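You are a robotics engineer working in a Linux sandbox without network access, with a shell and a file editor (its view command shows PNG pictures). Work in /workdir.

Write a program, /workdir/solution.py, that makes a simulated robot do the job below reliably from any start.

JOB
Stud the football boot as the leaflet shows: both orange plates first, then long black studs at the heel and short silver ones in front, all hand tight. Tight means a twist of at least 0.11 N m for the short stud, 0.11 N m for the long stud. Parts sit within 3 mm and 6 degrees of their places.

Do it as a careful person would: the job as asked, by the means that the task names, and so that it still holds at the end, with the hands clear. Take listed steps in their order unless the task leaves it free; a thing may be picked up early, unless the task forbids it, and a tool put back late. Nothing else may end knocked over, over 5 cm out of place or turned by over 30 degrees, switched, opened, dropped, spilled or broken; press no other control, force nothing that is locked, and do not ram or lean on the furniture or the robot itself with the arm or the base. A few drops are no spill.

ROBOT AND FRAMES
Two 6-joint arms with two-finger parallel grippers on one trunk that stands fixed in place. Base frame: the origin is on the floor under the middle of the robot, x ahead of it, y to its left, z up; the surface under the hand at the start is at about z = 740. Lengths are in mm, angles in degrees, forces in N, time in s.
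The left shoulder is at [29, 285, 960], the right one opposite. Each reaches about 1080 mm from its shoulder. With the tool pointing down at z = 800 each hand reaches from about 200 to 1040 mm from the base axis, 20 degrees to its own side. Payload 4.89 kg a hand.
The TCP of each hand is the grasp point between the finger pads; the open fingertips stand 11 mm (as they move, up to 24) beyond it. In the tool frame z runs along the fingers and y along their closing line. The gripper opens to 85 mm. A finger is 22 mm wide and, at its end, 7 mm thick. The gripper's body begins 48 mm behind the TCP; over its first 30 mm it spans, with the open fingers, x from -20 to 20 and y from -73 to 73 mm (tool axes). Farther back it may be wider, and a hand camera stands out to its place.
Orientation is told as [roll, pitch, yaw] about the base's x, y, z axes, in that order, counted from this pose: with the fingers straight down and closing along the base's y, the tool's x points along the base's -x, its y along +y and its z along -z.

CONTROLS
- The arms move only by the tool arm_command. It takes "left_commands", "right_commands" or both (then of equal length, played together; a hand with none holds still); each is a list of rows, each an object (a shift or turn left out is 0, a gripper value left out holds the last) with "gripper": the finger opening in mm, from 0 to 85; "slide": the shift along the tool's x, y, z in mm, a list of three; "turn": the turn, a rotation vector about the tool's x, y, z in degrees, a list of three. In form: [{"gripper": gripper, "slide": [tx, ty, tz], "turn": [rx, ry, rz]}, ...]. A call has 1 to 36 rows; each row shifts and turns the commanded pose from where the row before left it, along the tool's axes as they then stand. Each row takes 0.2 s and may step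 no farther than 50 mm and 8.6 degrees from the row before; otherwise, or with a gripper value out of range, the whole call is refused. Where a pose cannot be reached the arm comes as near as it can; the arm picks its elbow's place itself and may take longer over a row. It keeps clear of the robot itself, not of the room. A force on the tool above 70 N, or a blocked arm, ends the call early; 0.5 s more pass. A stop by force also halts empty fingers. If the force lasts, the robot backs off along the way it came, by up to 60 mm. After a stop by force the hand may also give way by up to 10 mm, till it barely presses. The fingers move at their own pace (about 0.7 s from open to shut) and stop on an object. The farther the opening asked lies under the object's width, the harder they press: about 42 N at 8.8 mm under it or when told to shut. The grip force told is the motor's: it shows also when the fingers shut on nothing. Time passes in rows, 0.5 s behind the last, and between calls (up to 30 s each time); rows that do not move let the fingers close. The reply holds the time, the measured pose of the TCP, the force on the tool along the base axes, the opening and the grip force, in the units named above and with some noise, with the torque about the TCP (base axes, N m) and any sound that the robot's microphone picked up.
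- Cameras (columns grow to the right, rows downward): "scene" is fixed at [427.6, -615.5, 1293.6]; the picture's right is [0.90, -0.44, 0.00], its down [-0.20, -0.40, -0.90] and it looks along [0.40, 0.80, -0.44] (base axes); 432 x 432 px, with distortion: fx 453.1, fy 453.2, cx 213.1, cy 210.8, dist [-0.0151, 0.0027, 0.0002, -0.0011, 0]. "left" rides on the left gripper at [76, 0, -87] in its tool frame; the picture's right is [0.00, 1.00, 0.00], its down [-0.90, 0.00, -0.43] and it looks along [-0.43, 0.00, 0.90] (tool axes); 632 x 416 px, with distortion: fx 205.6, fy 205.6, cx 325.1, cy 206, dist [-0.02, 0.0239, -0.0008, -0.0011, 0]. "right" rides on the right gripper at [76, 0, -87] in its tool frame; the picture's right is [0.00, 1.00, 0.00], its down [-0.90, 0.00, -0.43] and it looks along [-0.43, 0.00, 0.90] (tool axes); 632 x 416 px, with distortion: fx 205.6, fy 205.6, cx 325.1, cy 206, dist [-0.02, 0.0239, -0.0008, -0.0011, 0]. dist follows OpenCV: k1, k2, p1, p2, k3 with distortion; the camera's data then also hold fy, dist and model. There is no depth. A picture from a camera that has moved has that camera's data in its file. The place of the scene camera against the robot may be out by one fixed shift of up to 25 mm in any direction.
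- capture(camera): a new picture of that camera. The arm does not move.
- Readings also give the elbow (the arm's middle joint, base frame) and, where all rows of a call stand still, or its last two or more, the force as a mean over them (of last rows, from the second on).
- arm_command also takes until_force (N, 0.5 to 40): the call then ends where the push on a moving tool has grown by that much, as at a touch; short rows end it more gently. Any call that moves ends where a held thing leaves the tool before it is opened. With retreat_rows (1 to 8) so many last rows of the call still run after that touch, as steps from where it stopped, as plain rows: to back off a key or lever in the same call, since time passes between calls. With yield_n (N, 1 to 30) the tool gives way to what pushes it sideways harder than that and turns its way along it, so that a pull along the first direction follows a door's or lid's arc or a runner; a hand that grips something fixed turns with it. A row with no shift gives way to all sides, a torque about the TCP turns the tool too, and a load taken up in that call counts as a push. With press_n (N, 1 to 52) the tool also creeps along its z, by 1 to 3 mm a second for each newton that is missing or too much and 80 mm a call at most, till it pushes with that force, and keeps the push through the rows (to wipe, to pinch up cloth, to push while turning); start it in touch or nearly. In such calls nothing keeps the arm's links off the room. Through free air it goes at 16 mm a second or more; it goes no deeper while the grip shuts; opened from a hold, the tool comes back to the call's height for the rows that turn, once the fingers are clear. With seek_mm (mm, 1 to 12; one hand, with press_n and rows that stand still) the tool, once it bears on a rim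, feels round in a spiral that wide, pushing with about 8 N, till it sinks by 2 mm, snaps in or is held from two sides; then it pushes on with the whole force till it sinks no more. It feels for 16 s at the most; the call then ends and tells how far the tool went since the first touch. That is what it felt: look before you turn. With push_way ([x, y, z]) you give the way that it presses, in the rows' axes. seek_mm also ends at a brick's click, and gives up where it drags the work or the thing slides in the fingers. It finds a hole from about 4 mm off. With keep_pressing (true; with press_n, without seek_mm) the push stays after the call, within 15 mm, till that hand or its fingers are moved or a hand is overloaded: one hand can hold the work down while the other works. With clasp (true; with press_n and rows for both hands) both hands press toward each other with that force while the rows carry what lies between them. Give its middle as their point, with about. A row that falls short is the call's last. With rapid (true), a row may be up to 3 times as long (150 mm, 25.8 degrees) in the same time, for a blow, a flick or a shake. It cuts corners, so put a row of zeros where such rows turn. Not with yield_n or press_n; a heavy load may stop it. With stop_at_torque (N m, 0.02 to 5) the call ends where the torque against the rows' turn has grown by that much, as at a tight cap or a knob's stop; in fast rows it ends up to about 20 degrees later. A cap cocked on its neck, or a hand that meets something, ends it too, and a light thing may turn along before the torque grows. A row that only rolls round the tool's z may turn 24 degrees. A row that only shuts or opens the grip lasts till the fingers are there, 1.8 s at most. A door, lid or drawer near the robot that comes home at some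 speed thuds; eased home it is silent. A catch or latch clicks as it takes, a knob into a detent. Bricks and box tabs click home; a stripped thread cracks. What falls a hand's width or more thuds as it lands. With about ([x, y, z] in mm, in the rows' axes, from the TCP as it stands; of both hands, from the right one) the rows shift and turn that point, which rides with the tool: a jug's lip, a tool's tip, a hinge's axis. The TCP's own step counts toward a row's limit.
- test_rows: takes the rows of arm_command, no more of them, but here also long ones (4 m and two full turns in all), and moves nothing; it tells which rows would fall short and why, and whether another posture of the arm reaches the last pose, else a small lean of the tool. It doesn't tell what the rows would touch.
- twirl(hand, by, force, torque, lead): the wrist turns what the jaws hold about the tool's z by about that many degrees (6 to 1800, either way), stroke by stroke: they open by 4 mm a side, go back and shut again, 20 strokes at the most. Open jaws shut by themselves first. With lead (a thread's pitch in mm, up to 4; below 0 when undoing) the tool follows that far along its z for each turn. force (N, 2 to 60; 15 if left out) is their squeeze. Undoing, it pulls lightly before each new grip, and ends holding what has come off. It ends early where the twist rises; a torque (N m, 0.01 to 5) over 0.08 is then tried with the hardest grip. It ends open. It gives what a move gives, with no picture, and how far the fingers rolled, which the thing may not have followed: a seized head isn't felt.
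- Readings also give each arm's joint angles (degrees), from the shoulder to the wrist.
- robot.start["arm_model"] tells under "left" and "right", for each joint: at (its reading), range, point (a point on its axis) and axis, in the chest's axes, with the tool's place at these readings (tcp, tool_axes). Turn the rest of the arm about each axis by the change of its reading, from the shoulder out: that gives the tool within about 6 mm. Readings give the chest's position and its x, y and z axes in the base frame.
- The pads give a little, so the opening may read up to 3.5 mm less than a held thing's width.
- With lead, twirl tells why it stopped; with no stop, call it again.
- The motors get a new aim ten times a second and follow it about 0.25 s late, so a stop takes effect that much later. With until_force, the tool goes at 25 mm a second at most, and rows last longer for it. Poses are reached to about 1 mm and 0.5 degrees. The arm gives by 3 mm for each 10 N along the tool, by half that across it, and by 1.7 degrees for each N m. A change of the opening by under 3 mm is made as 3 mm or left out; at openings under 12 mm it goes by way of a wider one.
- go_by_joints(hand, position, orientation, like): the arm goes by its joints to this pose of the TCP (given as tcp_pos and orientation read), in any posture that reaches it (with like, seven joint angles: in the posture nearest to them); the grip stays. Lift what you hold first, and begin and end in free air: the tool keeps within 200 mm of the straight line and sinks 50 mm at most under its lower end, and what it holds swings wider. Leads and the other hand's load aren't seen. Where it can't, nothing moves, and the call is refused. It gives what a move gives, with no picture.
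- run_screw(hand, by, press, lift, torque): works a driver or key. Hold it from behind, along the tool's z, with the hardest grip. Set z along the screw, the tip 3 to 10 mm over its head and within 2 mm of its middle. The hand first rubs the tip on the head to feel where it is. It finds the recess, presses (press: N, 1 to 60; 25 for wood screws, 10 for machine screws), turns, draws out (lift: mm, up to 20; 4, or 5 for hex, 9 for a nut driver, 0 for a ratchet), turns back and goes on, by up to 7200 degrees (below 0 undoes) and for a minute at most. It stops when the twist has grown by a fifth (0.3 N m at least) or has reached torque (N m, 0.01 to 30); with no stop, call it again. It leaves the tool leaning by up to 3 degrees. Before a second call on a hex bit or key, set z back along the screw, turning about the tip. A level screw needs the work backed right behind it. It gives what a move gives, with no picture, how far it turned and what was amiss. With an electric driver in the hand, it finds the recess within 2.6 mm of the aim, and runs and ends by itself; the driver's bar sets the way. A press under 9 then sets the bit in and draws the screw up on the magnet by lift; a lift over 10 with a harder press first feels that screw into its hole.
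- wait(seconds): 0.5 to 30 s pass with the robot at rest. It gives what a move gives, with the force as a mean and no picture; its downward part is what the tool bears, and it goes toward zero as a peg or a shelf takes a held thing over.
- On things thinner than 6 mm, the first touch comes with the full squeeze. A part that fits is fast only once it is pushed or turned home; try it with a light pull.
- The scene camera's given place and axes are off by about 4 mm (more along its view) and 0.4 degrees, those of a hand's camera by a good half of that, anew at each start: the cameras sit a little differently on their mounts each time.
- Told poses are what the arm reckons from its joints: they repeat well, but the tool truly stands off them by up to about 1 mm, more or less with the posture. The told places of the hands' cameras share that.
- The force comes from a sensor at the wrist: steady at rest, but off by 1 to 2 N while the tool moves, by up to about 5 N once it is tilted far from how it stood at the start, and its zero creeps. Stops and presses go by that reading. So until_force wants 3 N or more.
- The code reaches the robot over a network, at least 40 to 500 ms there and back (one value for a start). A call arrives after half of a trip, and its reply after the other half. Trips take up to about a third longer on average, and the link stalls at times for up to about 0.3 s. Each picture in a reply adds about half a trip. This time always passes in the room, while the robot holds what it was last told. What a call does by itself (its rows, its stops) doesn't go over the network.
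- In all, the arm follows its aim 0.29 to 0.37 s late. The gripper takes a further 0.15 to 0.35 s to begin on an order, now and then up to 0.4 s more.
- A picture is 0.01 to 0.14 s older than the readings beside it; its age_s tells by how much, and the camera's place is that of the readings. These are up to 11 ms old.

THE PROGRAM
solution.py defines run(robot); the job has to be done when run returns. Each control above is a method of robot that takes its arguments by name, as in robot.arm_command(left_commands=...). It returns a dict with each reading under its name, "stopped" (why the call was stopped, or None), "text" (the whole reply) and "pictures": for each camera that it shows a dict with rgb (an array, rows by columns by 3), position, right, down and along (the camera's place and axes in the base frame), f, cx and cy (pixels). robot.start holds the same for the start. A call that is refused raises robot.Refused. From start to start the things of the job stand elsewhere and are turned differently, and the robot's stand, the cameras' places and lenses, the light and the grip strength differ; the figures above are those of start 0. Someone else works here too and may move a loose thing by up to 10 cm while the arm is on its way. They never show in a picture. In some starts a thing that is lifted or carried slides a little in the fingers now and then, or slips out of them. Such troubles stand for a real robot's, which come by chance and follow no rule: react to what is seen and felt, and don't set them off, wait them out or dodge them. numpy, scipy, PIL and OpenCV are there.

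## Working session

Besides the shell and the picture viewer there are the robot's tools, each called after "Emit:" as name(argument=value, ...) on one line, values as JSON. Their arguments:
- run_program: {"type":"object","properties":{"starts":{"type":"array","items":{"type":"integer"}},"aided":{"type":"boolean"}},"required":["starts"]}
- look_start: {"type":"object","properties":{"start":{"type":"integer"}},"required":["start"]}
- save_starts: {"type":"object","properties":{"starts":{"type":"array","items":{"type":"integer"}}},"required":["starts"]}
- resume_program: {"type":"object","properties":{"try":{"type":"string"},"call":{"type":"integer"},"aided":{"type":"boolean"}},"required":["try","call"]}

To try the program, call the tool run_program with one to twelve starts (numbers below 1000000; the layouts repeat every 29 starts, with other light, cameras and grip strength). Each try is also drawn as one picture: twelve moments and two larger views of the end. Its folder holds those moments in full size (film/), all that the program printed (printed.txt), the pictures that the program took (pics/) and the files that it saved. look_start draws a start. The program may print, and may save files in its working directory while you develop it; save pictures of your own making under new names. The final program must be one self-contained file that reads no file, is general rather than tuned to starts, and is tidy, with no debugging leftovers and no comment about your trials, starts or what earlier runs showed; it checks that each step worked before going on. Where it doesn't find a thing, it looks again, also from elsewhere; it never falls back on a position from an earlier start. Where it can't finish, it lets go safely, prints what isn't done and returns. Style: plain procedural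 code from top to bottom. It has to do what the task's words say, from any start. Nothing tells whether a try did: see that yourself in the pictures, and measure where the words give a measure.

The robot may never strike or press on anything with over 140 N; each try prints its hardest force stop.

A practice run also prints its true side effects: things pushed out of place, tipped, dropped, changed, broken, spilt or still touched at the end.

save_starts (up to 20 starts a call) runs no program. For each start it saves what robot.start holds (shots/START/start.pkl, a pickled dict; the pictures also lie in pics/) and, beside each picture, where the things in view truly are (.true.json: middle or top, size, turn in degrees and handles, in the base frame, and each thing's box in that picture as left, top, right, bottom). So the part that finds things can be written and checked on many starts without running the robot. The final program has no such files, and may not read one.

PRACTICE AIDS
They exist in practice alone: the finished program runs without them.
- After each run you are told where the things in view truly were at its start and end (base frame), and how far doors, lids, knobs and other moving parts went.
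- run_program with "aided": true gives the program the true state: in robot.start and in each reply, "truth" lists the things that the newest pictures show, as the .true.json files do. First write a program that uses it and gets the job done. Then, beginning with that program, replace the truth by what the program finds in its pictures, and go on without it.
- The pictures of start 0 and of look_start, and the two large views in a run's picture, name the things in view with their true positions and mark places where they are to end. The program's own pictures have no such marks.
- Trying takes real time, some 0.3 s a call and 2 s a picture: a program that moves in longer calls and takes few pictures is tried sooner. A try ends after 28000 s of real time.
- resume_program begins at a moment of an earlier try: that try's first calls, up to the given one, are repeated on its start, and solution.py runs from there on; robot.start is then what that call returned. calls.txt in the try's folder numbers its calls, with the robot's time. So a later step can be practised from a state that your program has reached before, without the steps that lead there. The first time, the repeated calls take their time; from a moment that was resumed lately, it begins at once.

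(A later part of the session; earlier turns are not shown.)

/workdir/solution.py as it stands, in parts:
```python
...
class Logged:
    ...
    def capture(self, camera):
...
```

```bash
cd /workdir && tail -95 runs/015_start60/log.txt | cut -c1-330
```

```text
#189 t374.1 l n2  [845.7, 122.8, 934.1] [0.4, 0.0, 152.3] F [-0.1, 1.0, -0.1] T [-0.15, 0.01, 0.01] g 23.2 0.1 
#190 t375.8 l n5 {'until_force': 6.0} [844.9, 123.5, 924.2] [0.4, 0.0, 152.3] F [0.8, 0.6, 0.0] T [-0.08, 0.12, 0.01] g 23.2 0.1 
#191 t377.1 l n1  [844.9, 123.4, 924.3] [0.5, 0.0, 152.3] F [0.7, 0.2, 0.2] T [-0.1, 0.13, 0.0] g 17.2 21.1 
#192 t379.1 l n14 {'stop_at_torque': 0.06} [844.9, 123.2, 924.6] [0.1, 0.1, 29.9] F [-0.1, 0.3, 1.0] T [-0.01, -0.04, 0.01] g 17.2 20.9 STOP stopped in row 7 (left hand): the torque grew by the amount asked; the commanded pose is now the measured one
#193 t380.5 l n1  [844.9, 123.2, 924.6] [0.1, 0.1, 31.1] F [0.2, 0.4, -0.2] T [-0.05, 0.03, 0.01] g 23.2 0.1 
#194 t382.6 l n7  [845.4, 122.5, 933.5] [0.2, 0.1, 152.7] F [0.3, 1.7, 0.4] T [-0.24, 0.05, 0.0] g 23.2 0.1 
#195 t383.7 l n2  [845.4, 122.5, 933.5] [0.2, 0.1, 152.5] F [0.3, 1.6, 0.2] T [-0.23, 0.04, -0.01] g 23.2 0.0 
#196 t385.4 l n5 {'until_force': 6.0} [845.4, 122.5, 923.5] [0.2, 0.1, 152.5] F [0.3, 0.6, 0.2] T [-0.09, 0.04, 0.01] g 23.2 0.2 
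#197 t387.0 l n4  [845.4, 122.5, 923.7] [0.2, 0.1, 152.5] F [0.3, 0.4, 0.7] T [-0.05, 0.04, 0.01] g 23.2 0.0 
#198 t388.5 l n4  [845.4, 122.5, 923.7] [0.2, 0.1, 152.5] F [0.3, 0.5, 0.3] T [-0.07, 0.03, 0.01] g 23.2 0.1 
#199 t390.0 l n4  [845.4, 122.5, 923.7] [0.2, 0.1, 152.5] F [0.3, 0.7, 0.8] T [-0.1, 0.04, 0.02] g 23.2 0.1 
#200 t391.6 l n4  [845.4, 122.5, 923.7] [0.2, 0.1, 152.5] F [0.2, 0.7, 0.3] T [-0.1, 0.02, 0.01] g 23.2 0.0 
#201 t393.1 l n4  [845.4, 122.5, 923.7] [0.2, 0.1, 152.5] F [0.1, 0.8, 0.5] T [-0.11, 0.0, 0.02] g 23.2 0.1 
#202 t394.6 l n4  [845.4, 122.5, 923.7] [0.2, 0.1, 152.5] F [0.2, 0.7, 0.3] T [-0.1, 0.02, 0.01] g 23.2 0.1 
   zeros [0.01, 0.01, 0.02, 0.01, 0.02, 0.01]
#203 t396.0 l n1  [845.5, 122.7, 923.7] [0.2, 0.1, 152.4] F [0.5, 1.7, 0.0] T [-0.1, -0.01, -0.02] g 17.2 20.8 
#204 t397.3 l n3  [845.5, 122.7, 923.7] [0.2, 0.1, 150.2] F [0.0, 1.2, -0.1] T [-0.17, 0.0, 0.02] g 17.2 20.7 
#205 t398.6 l n3  [845.5, 122.7, 923.7] [0.2, 0.1, 147.6] F [0.1, 1.5, -0.2] T [-0.22, 0.0, 0.05] g 17.2 20.5 
#206 t399.9 l n3  [845.5, 122.6, 923.7] [0.2, 0.1, 144.9] F [1.0, 1.1, -0.3] T [-0.19, 0.13, 0.03] g 17.2 20.4 
#207 t401.2 l n3  [845.5, 122.6, 923.7] [0.2, 0.1, 142.4] F [0.2, 1.9, 0.2] T [-0.28, 0.05, 0.03] g 17.2 21.1 
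#208 t402.6 l n3  [845.5, 122.6, 923.7] [0.2, 0.1, 139.8] F [0.1, 0.4, 0.1] T [-0.08, 0.01, 0.04] g 17.2 21.5 
#209 t403.9 l n3  [845.4, 122.5, 923.7] [0.2, 0.1, 137.1] F [0.3, 1.6, 0.5] T [-0.26, 0.05, 0.06] g 17.2 20.7 
#210 t405.2 l n3  [845.4, 122.5, 923.7] [0.2, 0.1, 134.5] F [0.2, 1.2, 0.0] T [-0.18, 0.03, 0.05] g 17.2 20.5 
#211 t406.5 l n3  [845.4, 122.5, 923.7] [0.2, 0.1, 132.0] F [-0.3, 1.1, 0.1] T [-0.14, -0.04, 0.04] g 17.2 21.2 
#212 t407.9 l n3  [845.4, 122.5, 923.7] [0.1, 0.1, 129.5] F [0.1, 1.1, 0.1] T [-0.16, 0.0, 0.06] g 17.2 20.4 
#213 t409.2 l n3  [845.3, 122.4, 923.7] [0.1, 0.1, 126.7] F [-0.4, 1.2, 0.5] T [-0.15, -0.03, 0.09] g 17.2 21.1 
#214 t410.5 l n3  [845.3, 122.4, 923.8] [0.1, 0.1, 124.3] F [-0.6, 1.3, 0.6] T [-0.18, 0.03, 0.06] g 17.2 20.8 
#215 t411.8 l n3  [845.3, 122.4, 923.9] [0.1, 0.1, 121.4] F [0.3, 0.6, 0.2] T [-0.08, 0.05, 0.07] g 17.7 20.7 
#216 t413.1 l n3  [845.3, 122.3, 924.0] [0.1, 0.1, 118.9] F [0.6, 1.1, 0.2] T [-0.18, 0.11, 0.08] g 17.2 21.3 
#217 t414.4 l n3  [845.2, 122.5, 924.0] [0.1, 0.1, 116.4] F [0.1, 1.0, 0.2] T [-0.14, 0.01, 0.06] g 17.2 20.6 
#218 t415.8 l n3  [845.2, 122.5, 924.1] [0.0, 0.1, 113.8] F [0.3, 0.5, 2.6] T [-0.07, 0.03, 0.07] g 17.2 20.5 
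#219 t417.1 l n3  [845.1, 122.5, 924.1] [0.1, 0.1, 111.3] F [0.6, 1.3, 2.8] T [-0.18, 0.09, 0.09] g 17.2 20.8 
#220 t418.4 l n3  [845.1, 122.5, 924.1] [0.0, 0.1, 108.7] F [-0.1, 0.9, 2.0] T [-0.12, -0.06, 0.1] g 17.2 21.3 
#221 t419.8 l n3  [845.0, 122.5, 924.2] [0.0, 0.1, 106.0] F [1.0, 1.4, 3.1] T [-0.19, 0.06, 0.07] g 17.2 20.4 
#222 t421.1 l n3  [845.0, 122.5, 924.2] [0.0, 0.1, 103.5] F [0.9, 1.3, 2.4] T [-0.18, 0.1, 0.1] g 17.2 20.5 
#223 t422.4 l n3  [845.0, 122.5, 924.2] [0.0, 0.1, 101.0] F [0.2, 1.6, 3.0] T [-0.19, 0.04, 0.07] g 17.2 20.9 
#224 t423.7 l n3  [844.9, 122.6, 924.3] [0.0, 0.1, 98.2] F [-0.1, 1.0, 2.7] T [-0.12, -0.08, 0.08] g 17.2 20.3 
#225 t425.1 l n3  [844.9, 122.6, 924.3] [0.0, 0.1, 95.7] F [-0.2, 1.8, 2.9] T [-0.2, -0.06, 0.07] g 17.2 21.3 
#226 t426.4 l n3  [844.8, 122.6, 924.4] [0.0, 0.1, 92.8] F [-0.1, 0.9, 3.8] T [-0.15, -0.02, 0.07] g 17.2 20.6 
#227 t427.7 l n3  [844.8, 122.7, 924.4] [0.0, 0.1, 90.3] F [0.9, 1.5, 3.1] T [-0.21, 0.07, 0.08] g 17.2 20.8 
#228 t429.0 l n3  [844.8, 122.7, 924.4] [0.0, 0.1, 87.8] F [1.3, 1.1, 2.8] T [-0.16, 0.1, 0.1] g 17.2 20.9 
#229 t430.3 l n3  [844.8, 122.7, 924.5] [-0.1, 0.1, 85.3] F [0.4, 0.8, 2.9] T [-0.12, -0.05, 0.07] g 17.2 21.2 
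#230 t431.7 l n3  [844.7, 122.8, 924.5] [-0.1, 0.1, 82.6] F [1.1, 0.8, 2.4] T [-0.11, 0.04, 0.08] g 17.2 20.7 
#231 t433.0 l n3  [844.7, 122.8, 924.5] [-0.1, 0.1, 80.0] F [1.0, 0.9, 3.2] T [-0.13, 0.07, 0.1] g 17.2 20.9 
#232 t434.3 l n3  [844.7, 122.7, 924.6] [-0.1, 0.1, 77.4] F [0.3, 0.7, 2.9] T [-0.08, -0.09, 0.08] g 17.2 20.5 
#233 t435.6 l n3  [844.7, 122.7, 924.6] [-0.1, 0.1, 74.9] F [0.1, 1.0, 4.1] T [-0.11, -0.03, 0.04] g 17.2 20.7 
#234 t437.0 l n3  [844.7, 122.4, 924.6] [0.0, 0.1, 72.2] F [-3.1, 2.4, 2.8] T [-0.12, 0.03, 0.05] g 17.2 20.9 
#235 t438.3 l n3  [844.7, 122.6, 924.6] [0.1, 0.1, 69.7] F [-2.0, 0.2, 3.0] T [-0.21, 0.04, 0.09] g 17.2 20.5 
#236 t439.8 l n3  [844.7, 122.7, 924.7] [0.1, 0.1, 67.0] F [-0.6, 1.1, 3.6] T [-0.13, 0.0, 0.1] g 17.2 20.7 
#237 t441.1 l n3  [844.7, 122.4, 924.7] [0.3, 0.1, 64.7] F [-2.3, 2.0, 2.8] T [-0.1, 0.18, 0.1] g 17.2 20.8 
#238 t442.4 l n3  [844.8, 122.7, 924.7] [0.2, 0.3, 61.8] F [-4.7, 0.7, 3.1] T [-0.05, 0.07, 0.09] g 17.2 21.3 
#239 t443.8 l n3  [844.8, 122.7, 924.7] [0.3, -0.1, 59.2] F [-3.3, 2.7, 3.2] T [-0.13, 0.05, 0.08] g 17.2 21.0 
#240 t445.1 l n3  [844.6, 122.5, 924.8] [0.1, 0.0, 56.7] F [-3.8, 2.8, 4.1] T [-0.21, 0.04, 0.08] g 17.2 20.7 
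#241 t446.4 l n3  [844.8, 122.7, 924.8] [0.4, 0.1, 54.1] F [-3.5, 1.4, 3.0] T [-0.17, 0.11, 0.05] g 17.2 20.9 
#242 t447.8 l n3  [844.7, 122.6, 924.9] [0.2, 0.1, 51.2] F [-4.0, 2.9, 2.7] T [-0.15, -0.02, 0.09] g 16.8 20.7 
   twists [0.02, 0.05, 0.03, 0.03, 0.04, 0.06, 0.05, 0.04, 0.06, 0.09, 0.06, 0.07, 0.08, 0.06, 0.07, 0.09, 0.1, 0.07, 0.1, 0.07, 0.08, 0.07, 0.07, 0.08, 0.1, 0.07, 0.08, 0.1, 0.08, 0.04, 0.05, 0.09, 0.1, 0.1, 0.09, 0.08, 0.08, 0.05, 0.09]
#243 t449.3 l n4  [844.7, 122.6, 924.9] [0.2, 0.1, 51.1] F [-3.7, 3.1, 3.2] T [-0.18, 0.04, 0.05] g 16.8 21.1 
#244 t450.8 l n4  [844.7, 122.6, 924.9] [0.2, 0.1, 51.1] F [-3.5, 3.4, 2.6] T [-0.21, 0.04, 0.04] g 16.8 20.4 
#245 t452.3 l n4  [844.7, 122.6, 924.9] [0.2, 0.1, 51.1] F [-3.8, 3.3, 2.8] T [-0.19, 0.01, 0.03] g 16.8 21.0 
#246 t453.8 l n4  [844.7, 122.6, 924.9] [0.2, 0.1, 51.1] F [-3.8, 3.2, 3.0] T [-0.18, 0.01, 0.03] g 16.8 21.4 
   hold [0.05, 0.04, 0.03, 0.03]
#247 capture left
   tr [{'name': 'short stud', 'centre': [845.0, 123.0, 900.0], 'size': [19.0, 19.0, 19.0], 'yaw': -102.0, 'tilt': 0, 'foot_top_z': [891.0, 910.0]}]
#248 t455.6 l n1  [844.6, 122.7, 924.9] [0.1, 0.1, 51.1] F [-0.3, 1.3, -0.2] T [-0.17, -0.03, 0.0] g 23.9 0.0 
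#249 t457.1 l n4  [844.6, 122.7, 925.0] [0.1, 0.1, 51.1] F [-0.6, 1.5, -0.4] T [-0.2, -0.07, 0.0] g 23.9 0.1 
#250 t458.6 l n4  [844.6, 122.7, 925.0] [0.1, 0.1, 51.1] F [-0.4, 1.2, -0.2] T [-0.19, -0.05, 0.01] g 23.9 0.1 
#251 t460.2 l n4  [844.6, 122.7, 925.0] [0.1, 0.1, 51.1] F [-0.4, 1.3, -0.3] T [-0.17, -0.05, 0.0] g 23.9 0.2 
   zeros [0.0, 0.01, 0.0]
#252 t468.1 l n0 {'hand': 'left', 'by': 60, 'force': 60, 'torque': 0.3} [844.2, 123.0, 926.8] [0.1, -0.1, -8.9] F [0.7, 0.6, 0.0] T [-0.09, 0.08, 0.0] g 26.0 0.0 
t: 468.1
left_tcp_pos: [844.2, 123.0, 926.8]
left_orientation: [0.1, -0.1, -8.9]
left_ft_force: [0.7, 0.6, 0.0]
left_mean force: [0.59, 0.76, 0.57]
left_ft_torque: [-0.09, 0.08, 0.0]
left_finger_gap: 26.0
left_grasp_force: 0.0
left_joint angles: [11.6, 52.8, 0.0, 44.3, 97.1, 90.1, 2.7]
left_elbow: [390.1, 345.1, 1216.9]
right_tcp_pos: [500.2, -399.0, 1080.5]
right_orientation: [-0.1, -0.4, 0.3]
right_ft_force: [-0.6, -0.1, -0.2]
right_mean force: [-0.53, -0.09, -0.22]
right_ft_torque: [-0.01, -0.08, 0.01]
right_finger_gap: 50.4
right_grasp_force: 0.0
right_joint angles: [-15.0, -9.4, 0.0, 107.9, 98.9, 90.0, -15.3]
right_elbow: [-4.9, -394.9, 1379.0]
chest position: [-0.1, 0.1, 960.0]
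chest axes: [[1.0, 0.0, 0.0], [0.0, 1.0, 0.0], [0.0, 0.0, 1.0]]
fingers rolled: 60.0
strokes: 1
#253 capture left
   tr [{'name': 'short stud', 'centre': [845.0, 123.0, 900.0], 'size': [19.0, 19.0, 19.0], 'yaw': -103.0, 'tilt': 0, 'foot_top_z': [891.0, 910.0]}]
END
```

```bash
cd /workdir && tail -100 runs/015_start58/log.txt | cut -c1-230; grep -n -B8 TROUBLE runs/015_start58/log.txt | cut -c1-200
```

```text
#166 t339.4 r n1  [809.9, 17.4, 923.4] [0.1, 0.1, -174.4] F [0.2, 0.7, 0.0] T [-0.02, 0.03, 0.03] g 17.2 42.1 
#167 t344.5 r n14 {'stop_at_torque': 0.06} [809.9, 17.5, 922.8] [-0.1, -0.1, -142.7] F [-2.5, 1.6, -0.1] T [-0.03, 0.04, 0.05] g 17.2 41.7 
#168 t345.8 r n1  [810.2, 17.2, 923.6] [0.3, 0.1, -142.7] F [-0.2, -0.1, 0.3] T [0.01, -0.03, 0.02] g 23.2 0.1 
#169 t349.6 r n16  [810.0, 17.1, 933.1] [-0.1, -0.1, -174.3] F [-0.2, -0.3, -0.2] T [0.06, 0.0, 0.04] g 23.2 0.1 
#170 t350.7 r n2  [810.2, 17.1, 933.8] [-0.1, -0.1, -174.5] F [0.3, 0.5, -0.2] T [-0.06, 0.05, 0.02] g 23.2 0.0 
#171 t352.4 r n5 {'until_force': 6.0} [810.3, 17.0, 923.5] [-0.1, -0.1, -174.5] F [-0.4, -0.5, 0.1] T [0.09, -0.06, 0.03] g 23.2 0.0 
#172 t353.7 r n1  [810.3, 17.2, 923.5] [-0.1, -0.1, -174.5] F [-0.3, 1.2, 0.1] T [-0.05, -0.06, 0.03] g 17.2 41.7 
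#173 t355.6 r n14 {'stop_at_torque': 0.06} [809.4, 17.2, 923.9] [0.0, 0.1, 64.4] F [0.7, -0.3, 1.5] T [0.22, 0.01, 0.03] g 17.2 41.2 STOP stopped in row 7 (right hand): the torque grew by the amount asked; the commanded pose is no
#174 t356.7 r n1  [809.4, 17.0, 923.8] [0.0, 0.1, 67.2] F [0.0, 0.3, -0.7] T [-0.04, 0.04, 0.01] g 23.5 0.0 
#175 t358.8 r n7  [809.8, 17.7, 933.7] [0.0, 0.0, -174.2] F [-0.1, 0.1, 0.4] T [-0.02, -0.01, 0.01] g 23.5 0.1 
#176 t359.9 r n2  [809.8, 17.7, 933.6] [0.0, 0.0, -174.4] F [0.2, 0.3, 0.3] T [-0.03, 0.03, 0.01] g 23.5 0.0 
#177 t361.6 r n5 {'until_force': 6.0} [810.0, 17.7, 923.7] [0.0, 0.0, -174.4] F [-0.4, -0.1, 0.6] T [0.01, -0.04, 0.04] g 23.5 0.1 
#178 t363.1 r n4  [810.0, 17.7, 923.9] [0.0, 0.0, -174.4] F [-0.2, -0.1, 0.3] T [0.0, -0.01, 0.05] g 23.5 0.0 
#179 t364.6 r n4  [810.0, 17.7, 923.9] [0.0, 0.0, -174.4] F [-0.3, -0.1, -0.1] T [0.0, -0.02, 0.04] g 23.5 0.0 
#180 t366.1 r n4  [810.0, 17.7, 923.9] [0.0, 0.0, -174.4] F [-0.5, 0.0, 0.3] T [-0.01, -0.05, 0.04] g 23.5 0.1 
#181 t367.6 r n4  [810.0, 17.7, 923.9] [0.0, 0.0, -174.4] F [-0.6, 0.3, 0.5] T [-0.06, -0.06, 0.04] g 23.5 0.0 
#182 t369.1 r n4  [810.0, 17.7, 923.9] [0.0, 0.0, -174.4] F [-0.7, -0.1, 0.3] T [0.0, -0.08, 0.04] g 23.5 0.0 
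#183 t370.6 r n4  [810.0, 17.7, 923.9] [0.0, 0.0, -174.4] F [-0.4, 0.4, 0.8] T [-0.07, -0.05, 0.04] g 23.5 0.0 
   zeros [0.05, 0.04, 0.04, 0.04, 0.04, 0.04]
#184 t371.9 r n1  [810.0, 17.3, 923.9] [0.1, 0.0, -174.4] F [0.1, -0.9, 0.3] T [0.03, 0.01, 0.04] g 17.2 41.9 
#185 t373.2 r n3  [810.0, 17.3, 923.8] [0.1, 0.0, -176.9] F [0.0, 0.2, -0.7] T [-0.05, -0.01, 0.07] g 17.2 41.2 
#186 t374.5 r n3  [810.1, 17.3, 923.8] [0.0, 0.0, -179.6] F [0.1, 0.0, -0.3] T [-0.03, 0.0, 0.06] g 17.2 42.4 
#187 t375.8 r n3  [810.1, 17.2, 923.8] [0.0, 0.0, 177.8] F [-0.6, 0.1, 0.0] T [-0.02, -0.07, 0.03] g 17.2 42.1 
#188 t377.0 r n3  [810.1, 17.2, 923.8] [0.0, 0.0, 175.3] F [0.2, -0.6, 0.4] T [0.05, 0.02, 0.06] g 17.2 41.8 
#189 t378.3 r n3  [810.1, 17.2, 923.8] [0.0, 0.0, 172.7] F [-0.1, 0.1, -0.2] T [-0.03, 0.0, 0.06] g 17.2 41.9 
#190 t379.6 r n3  [810.1, 17.2, 923.8] [0.0, -0.1, 170.0] F [0.1, -0.3, -0.2] T [0.04, -0.02, 0.09] g 17.2 42.3 
#191 t380.9 r n3  [810.0, 17.0, 923.8] [0.0, -0.1, 167.6] F [-0.3, -0.4, 0.0] T [0.04, 0.0, 0.06] g 17.2 42.1 
#192 t382.2 r n3  [810.0, 17.0, 923.8] [0.0, -0.1, 164.9] F [0.1, 0.6, -0.2] T [-0.09, 0.0, 0.09] g 17.2 42.0 
#193 t383.5 r n3  [810.0, 17.0, 923.8] [0.0, -0.1, 162.4] F [-0.3, -0.1, 0.3] T [0.01, -0.04, 0.11] g 17.2 41.2 
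#194 t384.8 r n3  [810.0, 17.0, 923.8] [0.0, -0.1, 159.7] F [-0.2, 0.1, -0.1] T [-0.05, -0.05, 0.1] g 17.2 41.2 
#195 t386.1 r n3  [810.0, 17.0, 923.9] [0.0, -0.1, 157.3] F [-0.3, 0.0, 0.8] T [-0.01, -0.02, 0.14] g 17.2 42.2 
#196 t387.4 r n3  [810.0, 16.9, 924.0] [0.0, 0.0, 154.4] F [0.2, 0.3, -0.3] T [-0.04, 0.03, 0.13] g 17.2 41.8 
#197 t388.6 r n3  [810.0, 16.9, 924.2] [0.0, 0.0, 151.9] F [0.2, -0.7, 0.2] T [0.01, 0.03, 0.09] g 17.2 41.6 
#198 t389.9 r n3  [810.0, 16.9, 924.3] [0.0, 0.0, 149.4] F [0.7, 0.9, 2.4] T [-0.07, 0.1, 0.13] g 16.8 41.5 
#199 t391.2 r n3  [809.9, 16.8, 924.2] [0.0, 0.0, 146.8] F [0.4, 0.8, 2.7] T [-0.1, 0.03, 0.12] g 16.8 42.3 
#200 t392.5 r n3  [809.9, 16.8, 924.3] [0.0, 0.0, 144.3] F [0.4, 0.0, 3.2] T [0.04, 0.01, 0.16] g 16.8 41.6 
#201 t393.8 r n3  [809.8, 16.8, 924.3] [-0.1, 0.1, 141.6] F [-0.7, 1.0, 4.0] T [-0.12, -0.07, 0.13] g 16.8 41.7 
#202 t395.1 r n3  [809.8, 16.8, 924.4] [-0.1, 0.1, 139.2] F [0.4, 0.1, 3.0] T [0.02, -0.06, 0.17] g 16.8 42.0 
#203 t396.4 r n3  [809.8, 16.8, 924.4] [-0.1, 0.1, 136.3] F [0.9, 0.0, 2.5] T [0.03, 0.05, 0.15] g 16.8 42.1 
#204 t397.7 r n3  [809.7, 16.9, 924.5] [-0.1, 0.1, 133.9] F [0.6, -0.5, 3.7] T [0.02, 0.13, 0.15] g 16.8 42.1 
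#205 t399.0 r n3  [809.7, 16.9, 924.6] [-0.1, 0.1, 131.2] F [0.5, 0.2, 3.5] T [-0.01, 0.04, 0.13] g 16.8 42.0 
#206 t400.3 r n3  [809.6, 16.9, 924.7] [-0.1, 0.1, 128.4] F [0.3, 0.7, 2.8] T [-0.03, -0.06, 0.12] g 16.8 41.2 
#207 t401.6 r n3  [809.7, 17.0, 924.9] [0.0, 0.2, 126.0] F [1.2, 1.2, 2.6] T [-0.1, 0.11, 0.14] g 16.8 42.0 
#208 t402.9 r n3  [809.7, 17.1, 925.0] [-0.1, 0.2, 123.6] F [0.2, 0.5, 3.1] T [-0.06, -0.02, 0.16] g 16.8 42.1 
#209 t404.1 r n3  [809.6, 17.1, 925.1] [-0.1, 0.2, 120.7] F [1.0, 0.8, 4.2] T [-0.07, 0.01, 0.2] g 16.8 41.6 
#210 t405.4 r n3  [809.6, 17.1, 925.2] [-0.1, 0.2, 118.4] F [1.4, 0.0, 4.5] T [0.04, 0.08, 0.17] g 16.8 41.8 
#211 t406.7 r n3  [809.7, 17.1, 925.2] [-0.1, 0.0, 115.6] F [-0.4, 0.1, 4.7] T [-0.08, -0.04, 0.14] g 16.8 41.9 
#212 t408.0 r n3  [809.6, 17.1, 925.3] [-0.1, 0.0, 113.1] F [0.3, -0.2, 4.2] T [0.05, 0.02, 0.15] g 16.8 41.8 
#213 t409.3 r n3  [809.6, 17.1, 925.4] [-0.2, 0.0, 110.5] F [-0.9, 0.1, 5.0] T [-0.03, -0.07, 0.14] g 16.8 41.9 
#214 t410.6 r n3  [809.6, 17.1, 925.4] [-0.2, 0.0, 107.8] F [0.7, 0.7, 3.8] T [-0.05, 0.06, 0.12] g 16.8 41.5 
#215 t411.9 r n3  [809.5, 17.3, 925.5] [-0.3, 0.0, 105.4] F [-0.5, -0.5, 4.2] T [0.02, -0.08, 0.16] g 16.8 41.2 
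#216 t413.2 r n3  [809.4, 17.3, 925.6] [-0.4, 0.0, 102.5] F [-1.2, -1.0, 5.3] T [0.06, 0.03, 0.14] g 16.8 41.9 
#217 t414.5 r n3  [809.5, 17.3, 925.9] [-0.1, 0.0, 100.0] F [0.1, 0.4, 4.3] T [-0.08, 0.0, 0.16] g 16.5 41.9 
#218 t415.8 r n3  [809.3, 17.1, 928.8] [-0.3, -0.1, 97.4] F [-0.8, -0.6, 9.2] T [0.01, 0.0, 0.07] g 14.0 41.8 
#219 t417.1 r n3  [809.5, 17.3, 929.7] [-0.5, -0.1, 94.7] F [-0.7, -0.2, 10.2] T [-0.08, 0.07, 0.04] g 13.2 41.8 
#220 t418.3 r n3  [808.9, 17.2, 933.6] [-0.1, -0.2, 92.0] F [-5.4, -3.0, 18.2] T [-0.03, 0.21, 0.09] g 0.0 32.0 
#221 t419.6 r n3  [809.2, 17.2, 933.5] [-0.4, -0.1, 89.3] F [-9.5, -1.9, 35.5] T [-0.16, 0.25, 0.16] g 0.0 31.6 
#222 t420.9 r n3  [809.9, 17.5, 933.5] [0.1, 0.3, 86.4] F [-13.2, -5.1, 50.0] T [-0.16, 0.35, 0.23] g 0.0 31.9 
#223 t422.2 r n3  [810.0, 17.3, 933.4] [-0.3, -0.3, 84.2] F [-17.0, -8.5, 68.3] T [-0.14, 0.47, 0.33] g 0.0 31.5 
   twists [0.07, 0.06, 0.03, 0.06, 0.06, 0.09, 0.06, 0.09, 0.11, 0.1, 0.14, 0.13, 0.09, 0.13, 0.12, 0.16, 0.13, 0.17, 0.15, 0.15, 0.13, 0.12, 0.14, 0.16, 0.2, 0.17, 0.14, 0.15, 0.14, 0.12, 0.16, 0.14, 0.16, 0.07, 0.04, 0.09, 0.16,
#224 t423.7 r n4  [810.2, 17.3, 933.4] [-0.4, -0.4, 84.1] F [-16.1, -8.1, 67.7] T [-0.15, 0.47, 0.16] g 0.0 31.9 
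#225 t425.2 r n4  [810.3, 17.3, 933.4] [-0.4, -0.4, 84.0] F [-15.6, -8.0, 66.9] T [-0.11, 0.41, 0.33] g 0.0 32.1 
#226 t426.7 r n4  [810.3, 17.3, 933.4] [-0.4, -0.4, 83.9] F [-15.2, -7.7, 67.2] T [-0.13, 0.4, 0.24] g 0.0 32.3 
#227 t428.2 r n4  [810.4, 17.3, 933.4] [-0.4, -0.4, 83.8] F [-15.7, -7.9, 68.3] T [-0.17, 0.47, 0.1] g 0.0 31.7 
   hold [0.16, 0.33, 0.24, 0.1]
#228 capture right
   tr [{'name': 'short stud', 'centre': [810.0, 17.0, 900.0], 'size': [19.0, 19.0, 19.0], 'yaw': -158.0, 'tilt': 0, 'foot_top_z': [891.0, 910.0]}]
#229 t430.8 r n1  [810.6, 17.2, 933.5] [0.0, -0.3, 83.7] F [0.0, 0.3, -0.5] T [-0.05, 0.0, 0.0] g 24.0 0.1 
#230 t432.3 r n4  [810.6, 17.2, 933.6] [0.0, -0.3, 83.7] F [0.0, 0.3, -0.3] T [-0.07, -0.01, 0.01] g 24.0 0.1 
#231 t433.8 r n4  [810.6, 17.2, 933.6] [0.0, -0.3, 83.7] F [0.3, 0.1, -0.3] T [-0.04, 0.04, 0.01] g 24.0 0.0 
#232 t435.3 r n4  [810.6, 17.2, 933.6] [0.0, -0.3, 83.7] F [0.3, 0.5, -0.3] T [-0.09, 0.03, 0.01] g 24.0 0.0 
   zeros [0.01, 0.01, 0.01]
#233 t437.8 r n0 {'hand': 'right', 'by': 60, 'force': 60, 'torque': 0.3} [810.7, 17.2, 933.6] [0.7, -0.1, 83.7] F [-0.2, -0.3, 0.5] T [0.05, -0.02, 0.01] g 0.0 33.5 STOP the jaws are shut, and hold nothing
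t: 437.8
left_tcp_pos: [499.7, 397.2, 1081.4]
left_orientation: [0.1, 0.1, 0.0]
left_ft_force: [0.0, 0.3, 0.1]
left_mean force: [-0.05, 0.15, 0.09]
left_ft_torque: [-0.05, -0.01, -0.01]
left_finger_gap: 85.2
left_grasp_force: 0.1
left_joint angles: [-14.6, -9.2, 0.0, 107.4, 98.1, 90.2, -14.6]
left_elbow: [-4.0, 396.0, 1378.9]
right_tcp_pos: [810.7, 17.2, 933.6]
right_orientation: [0.7, -0.1, 83.7]
right_ft_force: [-0.2, -0.3, 0.5]
right_mean force: [-0.39, -0.23, 0.15]
right_ft_torque: [0.05, -0.02, 0.01]
right_finger_gap: 0.0
right_grasp_force: 33.5
right_joint angles: [21.2, 60.1, 0.0, 29.2, 88.8, 89.6, -62.5]
right_elbow: [400.9, -280.0, 1172.0]
chest position: [0.1, -0.1, 960.0]
chest axes: [[1.0, 0.0, 0.0], [0.0, 1.0, 0.0], [0.0, 0.0, 1.0]]
fingers rolled: 0.0
strokes: 0
stopped: the jaws are shut, and hold nothing
#234 capture right
   tr [{'name': 'short stud', 'centre': [810.0, 17.0, 900.0], 'size': [19.0, 19.0, 19.0], 'yaw': -158.0, 'tilt': 0, 'foot_top_z': [891.0, 910.0]}]
END
88-#72 t134.9 r n14  [499.8, -398.7, 1079.7] [0.1, 0.1, 0.2] F [0.1, 0.0, -0.5] T [0.04, 0.05, 0.0] g 85.2 0.1 
89-#73 t138.2 l n13  [655.5, 45.3, 964.3] [0.1, 0.0, -21.5] F [-0.2, 0.1, -0.3] T [-0.04, -0.04, -0.02] g 61.5 0.1 
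90-#74 t140.7 l n9  [655.3, 45.1, 796.4] [0.1, -0.1, -21.4] F [-0.2, 0.1, -0.1] T [-0.02, -0.03, 0.01] g 61.5 0.1 
91-#75 capture left
92-   refit heel [-1.03, 2.06, 0.0, 0.75, 0.0] 0.26
93-#76 t142.1 l n3  [654.0, 48.0, 782.9] [0.1, -0.1, -20.9] F [-0.2, 0.0, -0.5] T [-0.02, -0.04, 0.01] g 61.5 0.0 
94-#77 t144.3 l n8 {'until_force': 4.0} [654.2, 48.0, 767.4] [0.1, -0.1, -21.0] F [0.1, 0.0, 0.1] T [0.0, 0.0, 0.0] g 61.5 0.0 
95-#78 t146.1 l n1  [654.6, 47.6, 768.7] [0.1, -0.1, -20.9] F [0.2, -0.6, 3.2] T [-0.01, 0.04, -0.02] g 0.0 32.3 
96:TROUBLE The heel plate the fingers missed it
--
107-#86 t166.1 l n13  [657.6, 46.8, 964.3] [-0.2, 0.0, -20.9] F [0.1, -0.1, -0.1] T [0.0, 0.01, 0.01] g 6.0 0.1 
108-#87 t167.8 l n1  [657.7, 46.3, 964.9] [-0.2, 0.0, -20.9] F [-0.1, 0.0, -0.6] T [-0.02, -0.03, 0.0] g 62.0 0.1 
109-#88 t170.2 l n9  [658.2, 46.4, 798.0] [-0.2, 0.0, -20.9] F [-0.4, 0.0, -0.1] T [-0.01, -0.05, 0.01] g 62.0 0.0 
110-#89 capture left
111-   refit heel [-1.03, 1.97, 0.0, 0.5, 0.0] 0.25
112-#90 t171.7 l n3  [657.3, 48.2, 784.6] [-0.2, -0.1, -20.4] F [-0.2, -0.2, -0.3] T [0.03, -0.04, 0.02] g 62.0 0.0 
113-#91 t173.9 l n8 {'until_force': 4.0} [657.1, 48.3, 768.7] [-0.2, 0.0, -20.4] F [-0.4, 0.3, -0.2] T [-0.05, -0.07, 0.02] g 62.0 0.1 
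114-#92 t175.8 l n1  [657.1, 48.3, 768.6] [-0.2, 0.0, -20.4] F [-0.3, 0.1, 0.0] T [-0.02, -0.05, 0.01] g 0.0 32.0 
115:TROUBLE The heel plate the fingers missed it
```

```bash
cd /workdir && grep -n -E "plan|caught|turned" -A0 runs/015_start60/log.txt | head; grep -n -A9 "   plan" runs/015_start60/log.txt | cut -c1-200 | tail -12; head -5 runs/015_start60/calls.txt; sed -n 193,197p runs/015_start60/calls.txt | cut -c1-200
cat > /tmp/e1.py <<'E'
import numpy as np
def run(robot):
    hand = "left" if robot.start["left_tcp_pos"][2] < 1000 else "right"
    LOG = open("log.txt", "w")
    def log(*a): print(*a, file=LOG); LOG.flush()
    S = {}
    def cmd(rows, **kw):
        r = S["r"] = robot.arm_command(**{hand + "_commands": rows}, **kw); return r
    def st():
        r = S["r"]
        return "z%.1f yaw%.1f F%s Tz%.3f g%.1f %s" % (r[hand + "_tcp_pos"][2], r[hand + "_orientation"][2], r[hand + "_ft_force"], r[hand + "_ft_torque"][2], r[hand + "_finger_gap"], (r["stopped"] or "")[:70])
    def yaw():
        t = robot.capture(camera=hand).get("truth", [])
        return [(x["yaw"], x["centre"][2]) for x in t if "stud" in x["name"] and x["centre"][2] > 895]
    def down(z):
        d = S["r"][hand + "_tcp_pos"][2] - z
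        cmd([{"slide": [0, 0, d / 4]}] * 4 + [{}])
    cmd([{}]); log("start", st(), yaw())
    def stroke(z, step, n, every=None, **kw):
        y0 = S["r"][hand + "_orientation"][2]
        down(z); log(" down", st()); cmd([{"gripper": 0}]); log(" shut", st())
        if every:
            for k in range(n // every):
                cmd([{"turn": [0, 0, step]}] * every, **kw); log("  ", st(), yaw())
        else:
            cmd([{"turn": [0, 0, step]}] * n, **kw); log(" turned", st())
        cmd([{"gripper": 24}])
        back = (y0 - S["r"][hand + "_orientation"][2] + 1) % 360 - 1
        m = int(back // 20) + 1
        cmd([{"slide": [0, 0, -3]}] + [{"turn": [0, 0, -back / m]}] * m + [{}])
        log("stroke", z, step, n, kw, "->", yaw())
    stroke(923.7, 2.5, 24, 2)
    stroke(923.7, 2.5, 16)
    stroke(923.7, 20, 3)
    stroke(920.5, 2.5, 16, 2)
    stroke(920.5, 20, 3)
    stroke(920.5, 1, 30)
    stroke(920.5, 20, 3)
    stroke(920.5, 8, 6, press_n=20)
    stroke(920.5, 8, 6, press_n=40)
E
cp /tmp/e1.py solution.py
```

```text
186:   plan 14.7 True left [786.4, -144.0, 787.2, -29.4, 8.0] [789.4, -145.7, 760.0, -29.4, 0.0] [0.3, 0.0, 27.4] 328.0
--
205:   caught 93.71428571428572
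186:   plan 14.7 True left [786.4, -144.0, 787.2, -29.4, 8.0] [789.4, -145.7, 760.0, -29.4, 0.0] [0.3, 0.0, 27.4] 328.0
187-#147 t275.1 r n25  [499.8, -399.3, 1080.6] [-0.1, -0.4, 0.2] F [0.8, 0.3, 0.1] T [-0.05, 0.12, 0.02] g 50.4 0.1 
188-#148 t279.5 l n18  [780.1, -143.4, 965.4] [-0.2, -8.1, -29.7] F [0.5, 1.0, -0.2] T [-0.15, 0.09, -0.02] g 85.1 0.0 
189-#149 t281.2 l n1  [780.1, -143.5, 964.9] [-0.2, -8.0, -29.7] F [0.2, 1.1, -0.4] T [-0.16, 0.03, -0.03] g 32.0 0.0 
190-#150 t283.7 l n9  [783.0, -141.9, 814.7] [0.2, -8.0, -29.3] F [0.8, 0.4, 0.0] T [-0.06, 0.12, -0.01] g 32.0 0.0 
191-#151 capture left
192-   refit short [-0.2, -1.0, 0.0, 0.0, 0.0] 40.7 False
193-#152 t285.3 l n3  [784.8, -143.3, 802.2] [0.2, -8.0, -29.3] F [0.3, 0.6, 0.0] T [-0.09, 0.06, -0.01] g 32.0 0.1 
194-#153 t287.8 l n9 {'until_force': 4.0} [786.5, -144.7, 786.8] [0.2, -8.0, -29.3] F [0.6, 1.0, 0.5] T [-0.12, 0.11, -0.04] g 32.0 0.0 
195-#154 t289.3 l n1  [786.4, -144.7, 786.8] [0.2, -8.0, -29.3] F [0.9, 1.2, 1.0] T [-0.16, 0.14, -0.03] g 17.7 20.3 
1 2.6 s arm_command
2 4.8 s arm_command
3 5.9 s arm_command
4 6.0 s capture
5 10.7 s arm_command
193 380.5 s arm_command
194 382.6 s arm_command
195 383.7 s arm_command
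196 385.4 s arm_command
197 387.0 s arm_command
```

Emit:
resume_program(try="runs/015_start60", call=195, aided=true)

```text
start 60: the program ran to its end; ended at 492 s after 94 calls; force stops 0; side effects: fb fore is still touched; fb stud1 is still touched; picture: runs/016_start60/film.png
truly, at the start (base frame, mm): forefoot plate middle [797.0, 382.0, 768.0], turned -67.0 degrees; heel plate middle [891.0, 423.0, 762.0], turned -67.0 degrees; short stud middle [737.0, -60.0, 765.0], turned -59.0 degrees; short stud middle [789.0, -146.0, 765.0], turned -59.0 degrees; short stud middle [841.0, 4.0, 749.0], turned 120.0 degrees; short stud middle [809.0, -75.0, 765.0], turned -59.0 degrees; long stud middle [763.0, -103.0, 768.0], turned -59.0 degrees; long stud middle [835.0, -118.0, 768.0], turned -59.0 degrees
truly, at the end (base frame, mm): forefoot plate middle [872.0, 94.0, 898.0], turned -90.0 degrees; heel plate middle [874.0, 238.0, 893.0], turned -90.0 degrees; short stud middle [737.0, -60.0, 765.0], turned -59.0 degrees; short stud middle [845.0, 123.0, 900.0], turned -107.0 degrees; short stud middle [841.0, 4.0, 749.0], turned 120.0 degrees; short stud middle [809.0, -75.0, 765.0], turned -59.0 degrees; long stud middle [763.0, -103.0, 768.0], turned -59.0 degrees; long stud middle [835.0, -118.0, 768.0], turned -59.0 degrees; stud holder middle [786.0, -89.0, 750.0], turned -59.0 degrees; boot leaflet middle [1152.0, 141.0, 873.0], turned -90.0 degrees; plate rest middle [838.0, 400.0, 750.0], turned -67.0 degrees
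```

Emit:
resume_program(try="runs/015_start58", call=176, aided=true)

```text
start 58: the program ran to its end; ended at 464 s after 94 calls; force stops 0; side effects: fb fore is still touched; fb stud0 is still touched; picture: runs/017_start58/film.png
truly, at the start (base frame, mm): forefoot plate middle [739.0, 244.0, 768.0], turned -87.0 degrees; heel plate middle [842.0, 251.0, 762.0], turned -87.0 degrees; short stud middle [746.0, -61.0, 765.0], turned -101.0 degrees; short stud middle [727.0, -159.0, 765.0], turned -101.0 degrees; short stud middle [897.0, -141.0, 750.0], turned 120.0 degrees; short stud middle [789.0, -120.0, 765.0], turned -101.0 degrees; long stud middle [736.0, -110.0, 768.0], turned -101.0 degrees; long stud middle [779.0, -169.0, 768.0], turned -101.0 degrees; plate rest middle [784.0, 248.0, 750.0], turned -87.0 degrees
truly, at the end (base frame, mm): forefoot plate middle [837.0, -13.0, 898.0], turned -90.0 degrees; heel plate middle [838.0, 132.0, 893.0], turned -90.0 degrees; short stud middle [810.0, 17.0, 900.0], turned -162.0 degrees; short stud middle [727.0, -159.0, 765.0], turned -101.0 degrees; short stud middle [897.0, -141.0, 750.0], turned 120.0 degrees; short stud middle [789.0, -120.0, 765.0], turned -101.0 degrees; long stud middle [736.0, -110.0, 768.0], turned -101.0 degrees; long stud middle [779.0, -169.0, 768.0], turned -101.0 degrees; stud holder middle [763.0, -115.0, 750.0], turned -101.0 degrees; plate rest middle [784.0, 248.0, 750.0], turned -87.0 degrees; boot leaflet middle [1116.0, 35.0, 873.0], turned -90.0 degrees
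```

```bash
cd /workdir && cat runs/016_start60/log.txt | cut -c1-170; echo; cat runs/017_start58/log.txt | cut -c1-170
```

```text
start z933.4 yaw152.5 F[0.3, 1.4, 0.3] Tz0.010 g23.2  [(-70.0, 900.0)]
 down z923.6 yaw152.5 F[0.0, 0.8, 0.3] Tz0.000 g23.2 
 shut z923.7 yaw152.4 F[0.4, 1.8, 0.1] Tz-0.020 g17.2 
   z923.7 yaw147.7 F[0.0, 2.0, 0.2] Tz0.050 g17.2  [(-74.0, 900.0)]
   z923.7 yaw142.8 F[0.2, 1.5, 0.5] Tz0.060 g17.2  [(-79.0, 900.0)]
   z923.7 yaw137.8 F[-0.7, 0.9, 0.7] Tz0.060 g17.2  [(-84.0, 900.0)]
   z923.7 yaw133.0 F[0.8, -0.4, -0.3] Tz0.110 g17.2  [(-89.0, 900.0)]
   z923.7 yaw128.0 F[-0.6, 1.1, 0.2] Tz0.150 g17.2  [(-94.0, 900.0)]
   z923.8 yaw122.7 F[-0.3, 1.0, 0.3] Tz0.120 g17.2  [(-96.0, 900.0)]
   z924.0 yaw117.9 F[-0.7, 1.5, -0.5] Tz0.080 g17.2  [(-97.0, 900.0)]
   z924.3 yaw112.9 F[0.0, 2.0, -0.1] Tz0.120 g17.2  [(-97.0, 900.0)]
   z924.5 yaw108.0 F[1.3, 1.3, -0.2] Tz0.120 g17.2  [(-97.0, 900.0)]
   z924.6 yaw102.8 F[-1.8, 0.0, 3.0] Tz0.120 g17.2  [(-97.0, 900.0)]
   z924.7 yaw98.0 F[-0.2, 0.5, 2.8] Tz0.100 g17.2  [(-98.0, 900.0)]
   z924.8 yaw93.0 F[0.2, 0.5, 2.4] Tz0.110 g17.2  [(-98.0, 900.0)]
stroke 923.7 2.5 24 {} -> [(-98.0, 900.0)]
 down z923.8 yaw152.3 F[-0.6, 1.3, -0.4] Tz0.000 g23.9 
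 shut z923.0 yaw152.3 F[0.8, 2.7, -0.7] Tz0.000 g17.7 
 turned z924.2 yaw112.4 F[-0.1, 1.0, 2.9] Tz0.100 g17.2 
stroke 923.7 2.5 16 {} -> [(-99.0, 900.0)]
 down z923.3 yaw152.2 F[0.6, 1.0, 0.4] Tz0.010 g23.9 
 shut z923.4 yaw152.2 F[0.6, 1.9, 0.2] Tz0.000 g17.7 
 turned z924.8 yaw92.2 F[-2.4, 0.2, 1.5] Tz0.110 g17.2 
stroke 923.7 20 3 {} -> [(-100.0, 900.0)]
 down z920.5 yaw152.2 F[0.3, 1.5, 0.0] Tz0.000 g23.9 
 shut z920.6 yaw152.2 F[1.2, 3.2, 0.1] Tz0.000 g18.4 
   z920.7 yaw147.6 F[-0.3, 1.0, 1.9] Tz0.100 g17.9  [(-100.0, 900.0)]
   z920.8 yaw142.8 F[0.8, 1.2, 2.3] Tz0.120 g17.9  [(-100.0, 900.0)]
   z920.9 yaw137.7 F[0.9, 0.8, 3.3] Tz0.180 g17.9  [(-100.0, 900.0)]
   z921.0 yaw133.0 F[-0.8, 1.0, 3.1] Tz0.130 g17.9  [(-101.0, 900.0)]
   z920.9 yaw127.5 F[0.4, 1.3, 3.2] Tz0.120 g17.9  [(-101.0, 900.0)]
   z920.9 yaw122.7 F[0.8, 1.0, 2.0] Tz0.130 g17.9  [(-101.0, 900.0)]
   z921.0 yaw117.5 F[-0.2, 1.1, 2.6] Tz0.140 g17.9  [(-101.0, 900.0)]
   z921.0 yaw112.8 F[-0.2, 1.1, 3.1] Tz0.130 g17.9  [(-102.0, 900.0)]
stroke 920.5 2.5 16 {} -> [(-102.0, 900.0)]
 down z921.5 yaw152.3 F[0.2, 0.8, 0.0] Tz0.000 g23.9 
 shut z920.5 yaw152.3 F[0.7, 1.9, -0.2] Tz0.000 g18.4 
 turned z922.4 yaw92.3 F[-0.8, 1.4, 2.2] Tz0.090 g17.7 
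stroke 920.5 20 3 {} -> [(-102.0, 900.0)]
 down z919.8 yaw152.7 F[-0.2, 1.0, 0.3] Tz-0.010 g24.4 
 shut z919.9 yaw152.7 F[0.1, 1.7, 0.7] Tz0.000 g18.4 
 turned z920.9 yaw123.0 F[0.1, 0.3, 1.9] Tz0.090 g17.9 
stroke 920.5 1 30 {} -> [(-103.0, 900.0)]
 down z920.6 yaw152.9 F[0.0, 1.5, 0.7] Tz0.000 g23.9 
 shut z920.7 yaw152.9 F[1.4, 2.3, 0.3] Tz-0.010 g17.9 
 turned z922.0 yaw92.8 F[-1.3, 0.6, 2.6] Tz0.100 g17.9 
stroke 920.5 20 3 {} -> [(-104.0, 900.0)]
 down z920.6 yaw153.2 F[-0.3, 0.5, -0.3] Tz-0.010 g23.7 
 shut z920.7 yaw153.1 F[-0.4, 0.3, 0.1] Tz-0.050 g17.9 
 turned z919.8 yaw105.6 F[-0.1, -2.8, 19.9] Tz0.170 g18.4 
stroke 920.5 8 6 {'press_n': 20} -> [(-106.0, 900.0)]
 down z919.5 yaw152.6 F[-0.7, 1.8, 14.5] Tz-0.100 g24.8 
 shut z919.9 yaw152.9 F[-1.9, 1.3, 14.2] Tz-0.080 g18.4 
 turned z919.9 yaw105.8 F[-3.0, -7.1, 40.6] Tz0.320 g18.4 
stroke 920.5 8 6 {'press_n': 40} -> [(-107.0, 900.0)]

start z933.7 yaw-174.4 F[0.4, 0.3, 0.4] Tz0.020 g23.5  [(-121.0, 900.0)]
 down z923.6 yaw-174.4 F[0.3, -0.2, 0.1] Tz0.020 g23.5 
 shut z923.7 yaw-174.4 F[0.3, -0.7, 0.0] Tz0.000 g17.2 
   z923.7 yaw-179.2 F[0.2, -0.3, 0.5] Tz0.070 g17.2  [(-126.0, 900.0)]
   z923.7 yaw175.8 F[0.6, -0.4, 0.0] Tz0.070 g17.2  [(-131.0, 900.0)]
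   z923.7 yaw170.6 F[0.4, 0.1, 0.1] Tz0.100 g17.2  [(-136.0, 900.0)]
   z923.7 yaw166.0 F[0.4, -0.3, 0.1] Tz0.180 g17.2  [(-141.0, 900.0)]
   z923.7 yaw160.8 F[-0.5, -0.6, 0.6] Tz0.180 g17.2  [(-146.0, 900.0)]
   z923.8 yaw155.9 F[0.3, -0.2, 0.2] Tz0.170 g17.2  [(-149.0, 900.0)]
   z924.1 yaw150.7 F[1.3, 0.8, 0.1] Tz0.130 g17.2  [(-149.0, 900.0)]
   z924.2 yaw145.9 F[0.3, -0.3, 2.9] Tz0.220 g16.8  [(-150.0, 900.0)]
   z924.3 yaw141.0 F[0.1, 0.7, 3.1] Tz0.240 g16.8  [(-152.0, 900.0)]
   z924.4 yaw135.8 F[0.9, 0.1, 2.3] Tz0.230 g17.2  [(-154.0, 900.0)]
   z924.6 yaw130.7 F[0.5, 0.0, 2.4] Tz0.140 g16.8  [(-154.0, 900.0)]
   z924.9 yaw125.7 F[-0.2, 0.0, 3.3] Tz0.190 g16.8  [(-154.0, 900.0)]
stroke 923.7 2.5 24 {} -> [(-154.0, 900.0)]
 down z923.9 yaw-174.6 F[0.3, 0.1, 0.1] Tz0.020 g24.5 
 shut z924.0 yaw-174.6 F[0.8, 0.5, 0.3] Tz0.000 g17.2 
 turned z925.6 yaw145.8 F[0.2, -0.3, 4.7] Tz0.150 g16.8 
stroke 923.7 2.5 16 {} -> [(-155.0, 900.0)]
 down z923.5 yaw-174.8 F[-0.4, -0.2, 0.0] Tz0.000 g24.5 
 shut z923.5 yaw-174.8 F[-0.8, 0.3, -0.2] Tz0.000 g17.2 
 turned z928.8 yaw125.0 F[-1.7, -1.2, 9.5] Tz0.050 g14.0 
stroke 923.7 20 3 {} -> [(-155.0, 900.0)]
 down z920.9 yaw-174.6 F[-0.2, 0.3, 0.0] Tz0.020 g24.0 
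 shut z920.9 yaw-174.6 F[0.4, 1.3, -0.5] Tz0.020 g18.0 
   z921.2 yaw-179.2 F[0.1, -0.4, 0.4] Tz0.180 g17.5  [(-156.0, 900.0)]
   z921.3 yaw175.8 F[0.9, 0.0, -0.2] Tz0.220 g17.5  [(-156.0, 900.0)]
   z921.5 yaw171.0 F[-0.7, 0.1, 3.0] Tz0.230 g17.5  [(-156.0, 900.0)]
   z921.7 yaw165.8 F[0.1, 0.1, 3.1] Tz0.170 g17.5  [(-156.0, 900.0)]
   z922.0 yaw160.8 F[-0.2, 0.1, 2.8] Tz0.170 g17.5  [(-157.0, 900.0)]
   z922.2 yaw155.8 F[-0.5, -0.6, 3.3] Tz0.220 g17.5  [(-157.0, 900.0)]
   z922.4 yaw150.9 F[0.5, -0.2, 2.6] Tz0.240 g17.5  [(-157.0, 900.0)]
   z922.6 yaw145.9 F[-0.1, -0.7, 4.8] Tz0.170 g17.5  [(-158.0, 900.0)]
stroke 920.5 2.5 16 {} -> [(-158.0, 900.0)]
 down z921.1 yaw-174.9 F[0.1, 0.0, -0.4] Tz0.030 g24.0 
 shut z921.1 yaw-174.9 F[0.5, 1.2, -0.4] Tz0.010 g18.0 
 turned z923.3 yaw125.1 F[-1.1, -0.9, 3.9] Tz0.170 g17.2 
stroke 920.5 20 3 {} -> [(-158.0, 900.0)]
 down z920.7 yaw-174.8 F[0.0, 0.1, 0.3] Tz0.010 g24.0 
 shut z920.7 yaw-174.8 F[0.0, -0.2, 0.5] Tz0.000 g18.0 
 turned z922.1 yaw155.4 F[0.6, -0.4, 1.8] Tz0.170 g17.5 
stroke 920.5 1 30 {} -> [(-159.0, 900.0)]
 down z920.2 yaw-174.7 F[0.2, 0.1, -0.1] Tz0.040 g24.0 
 shut z920.2 yaw-174.7 F[-0.1, 0.4, 0.1] Tz0.050 g18.0 
 turned z922.6 yaw125.4 F[-0.3, -0.6, 4.1] Tz0.150 g17.5 
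stroke 920.5 20 3 {} -> [(-160.0, 900.0)]
 down z920.5 yaw-174.6 F[0.3, 0.3, -0.5] Tz0.020 g24.0 
 shut z920.6 yaw-174.6 F[0.3, -0.8, -0.5] Tz0.030 g18.0 
 turned z918.9 yaw137.7 F[-2.3, -5.0, 19.0] Tz0.280 g18.0 
stroke 920.5 8 6 {'press_n': 20} -> [(-160.0, 900.0)]
 down z918.7 yaw-174.9 F[-2.9, 1.0, 10.1] Tz-0.070 g24.0 
 shut z919.1 yaw-174.8 F[-0.3, -1.3, 10.4] Tz-0.020 g18.5 
 turned z919.2 yaw137.9 F[5.6, -6.9, 39.4] Tz0.380 g18.5 
stroke 920.5 8 6 {'press_n': 40} -> [(-162.0, 900.0)]
```

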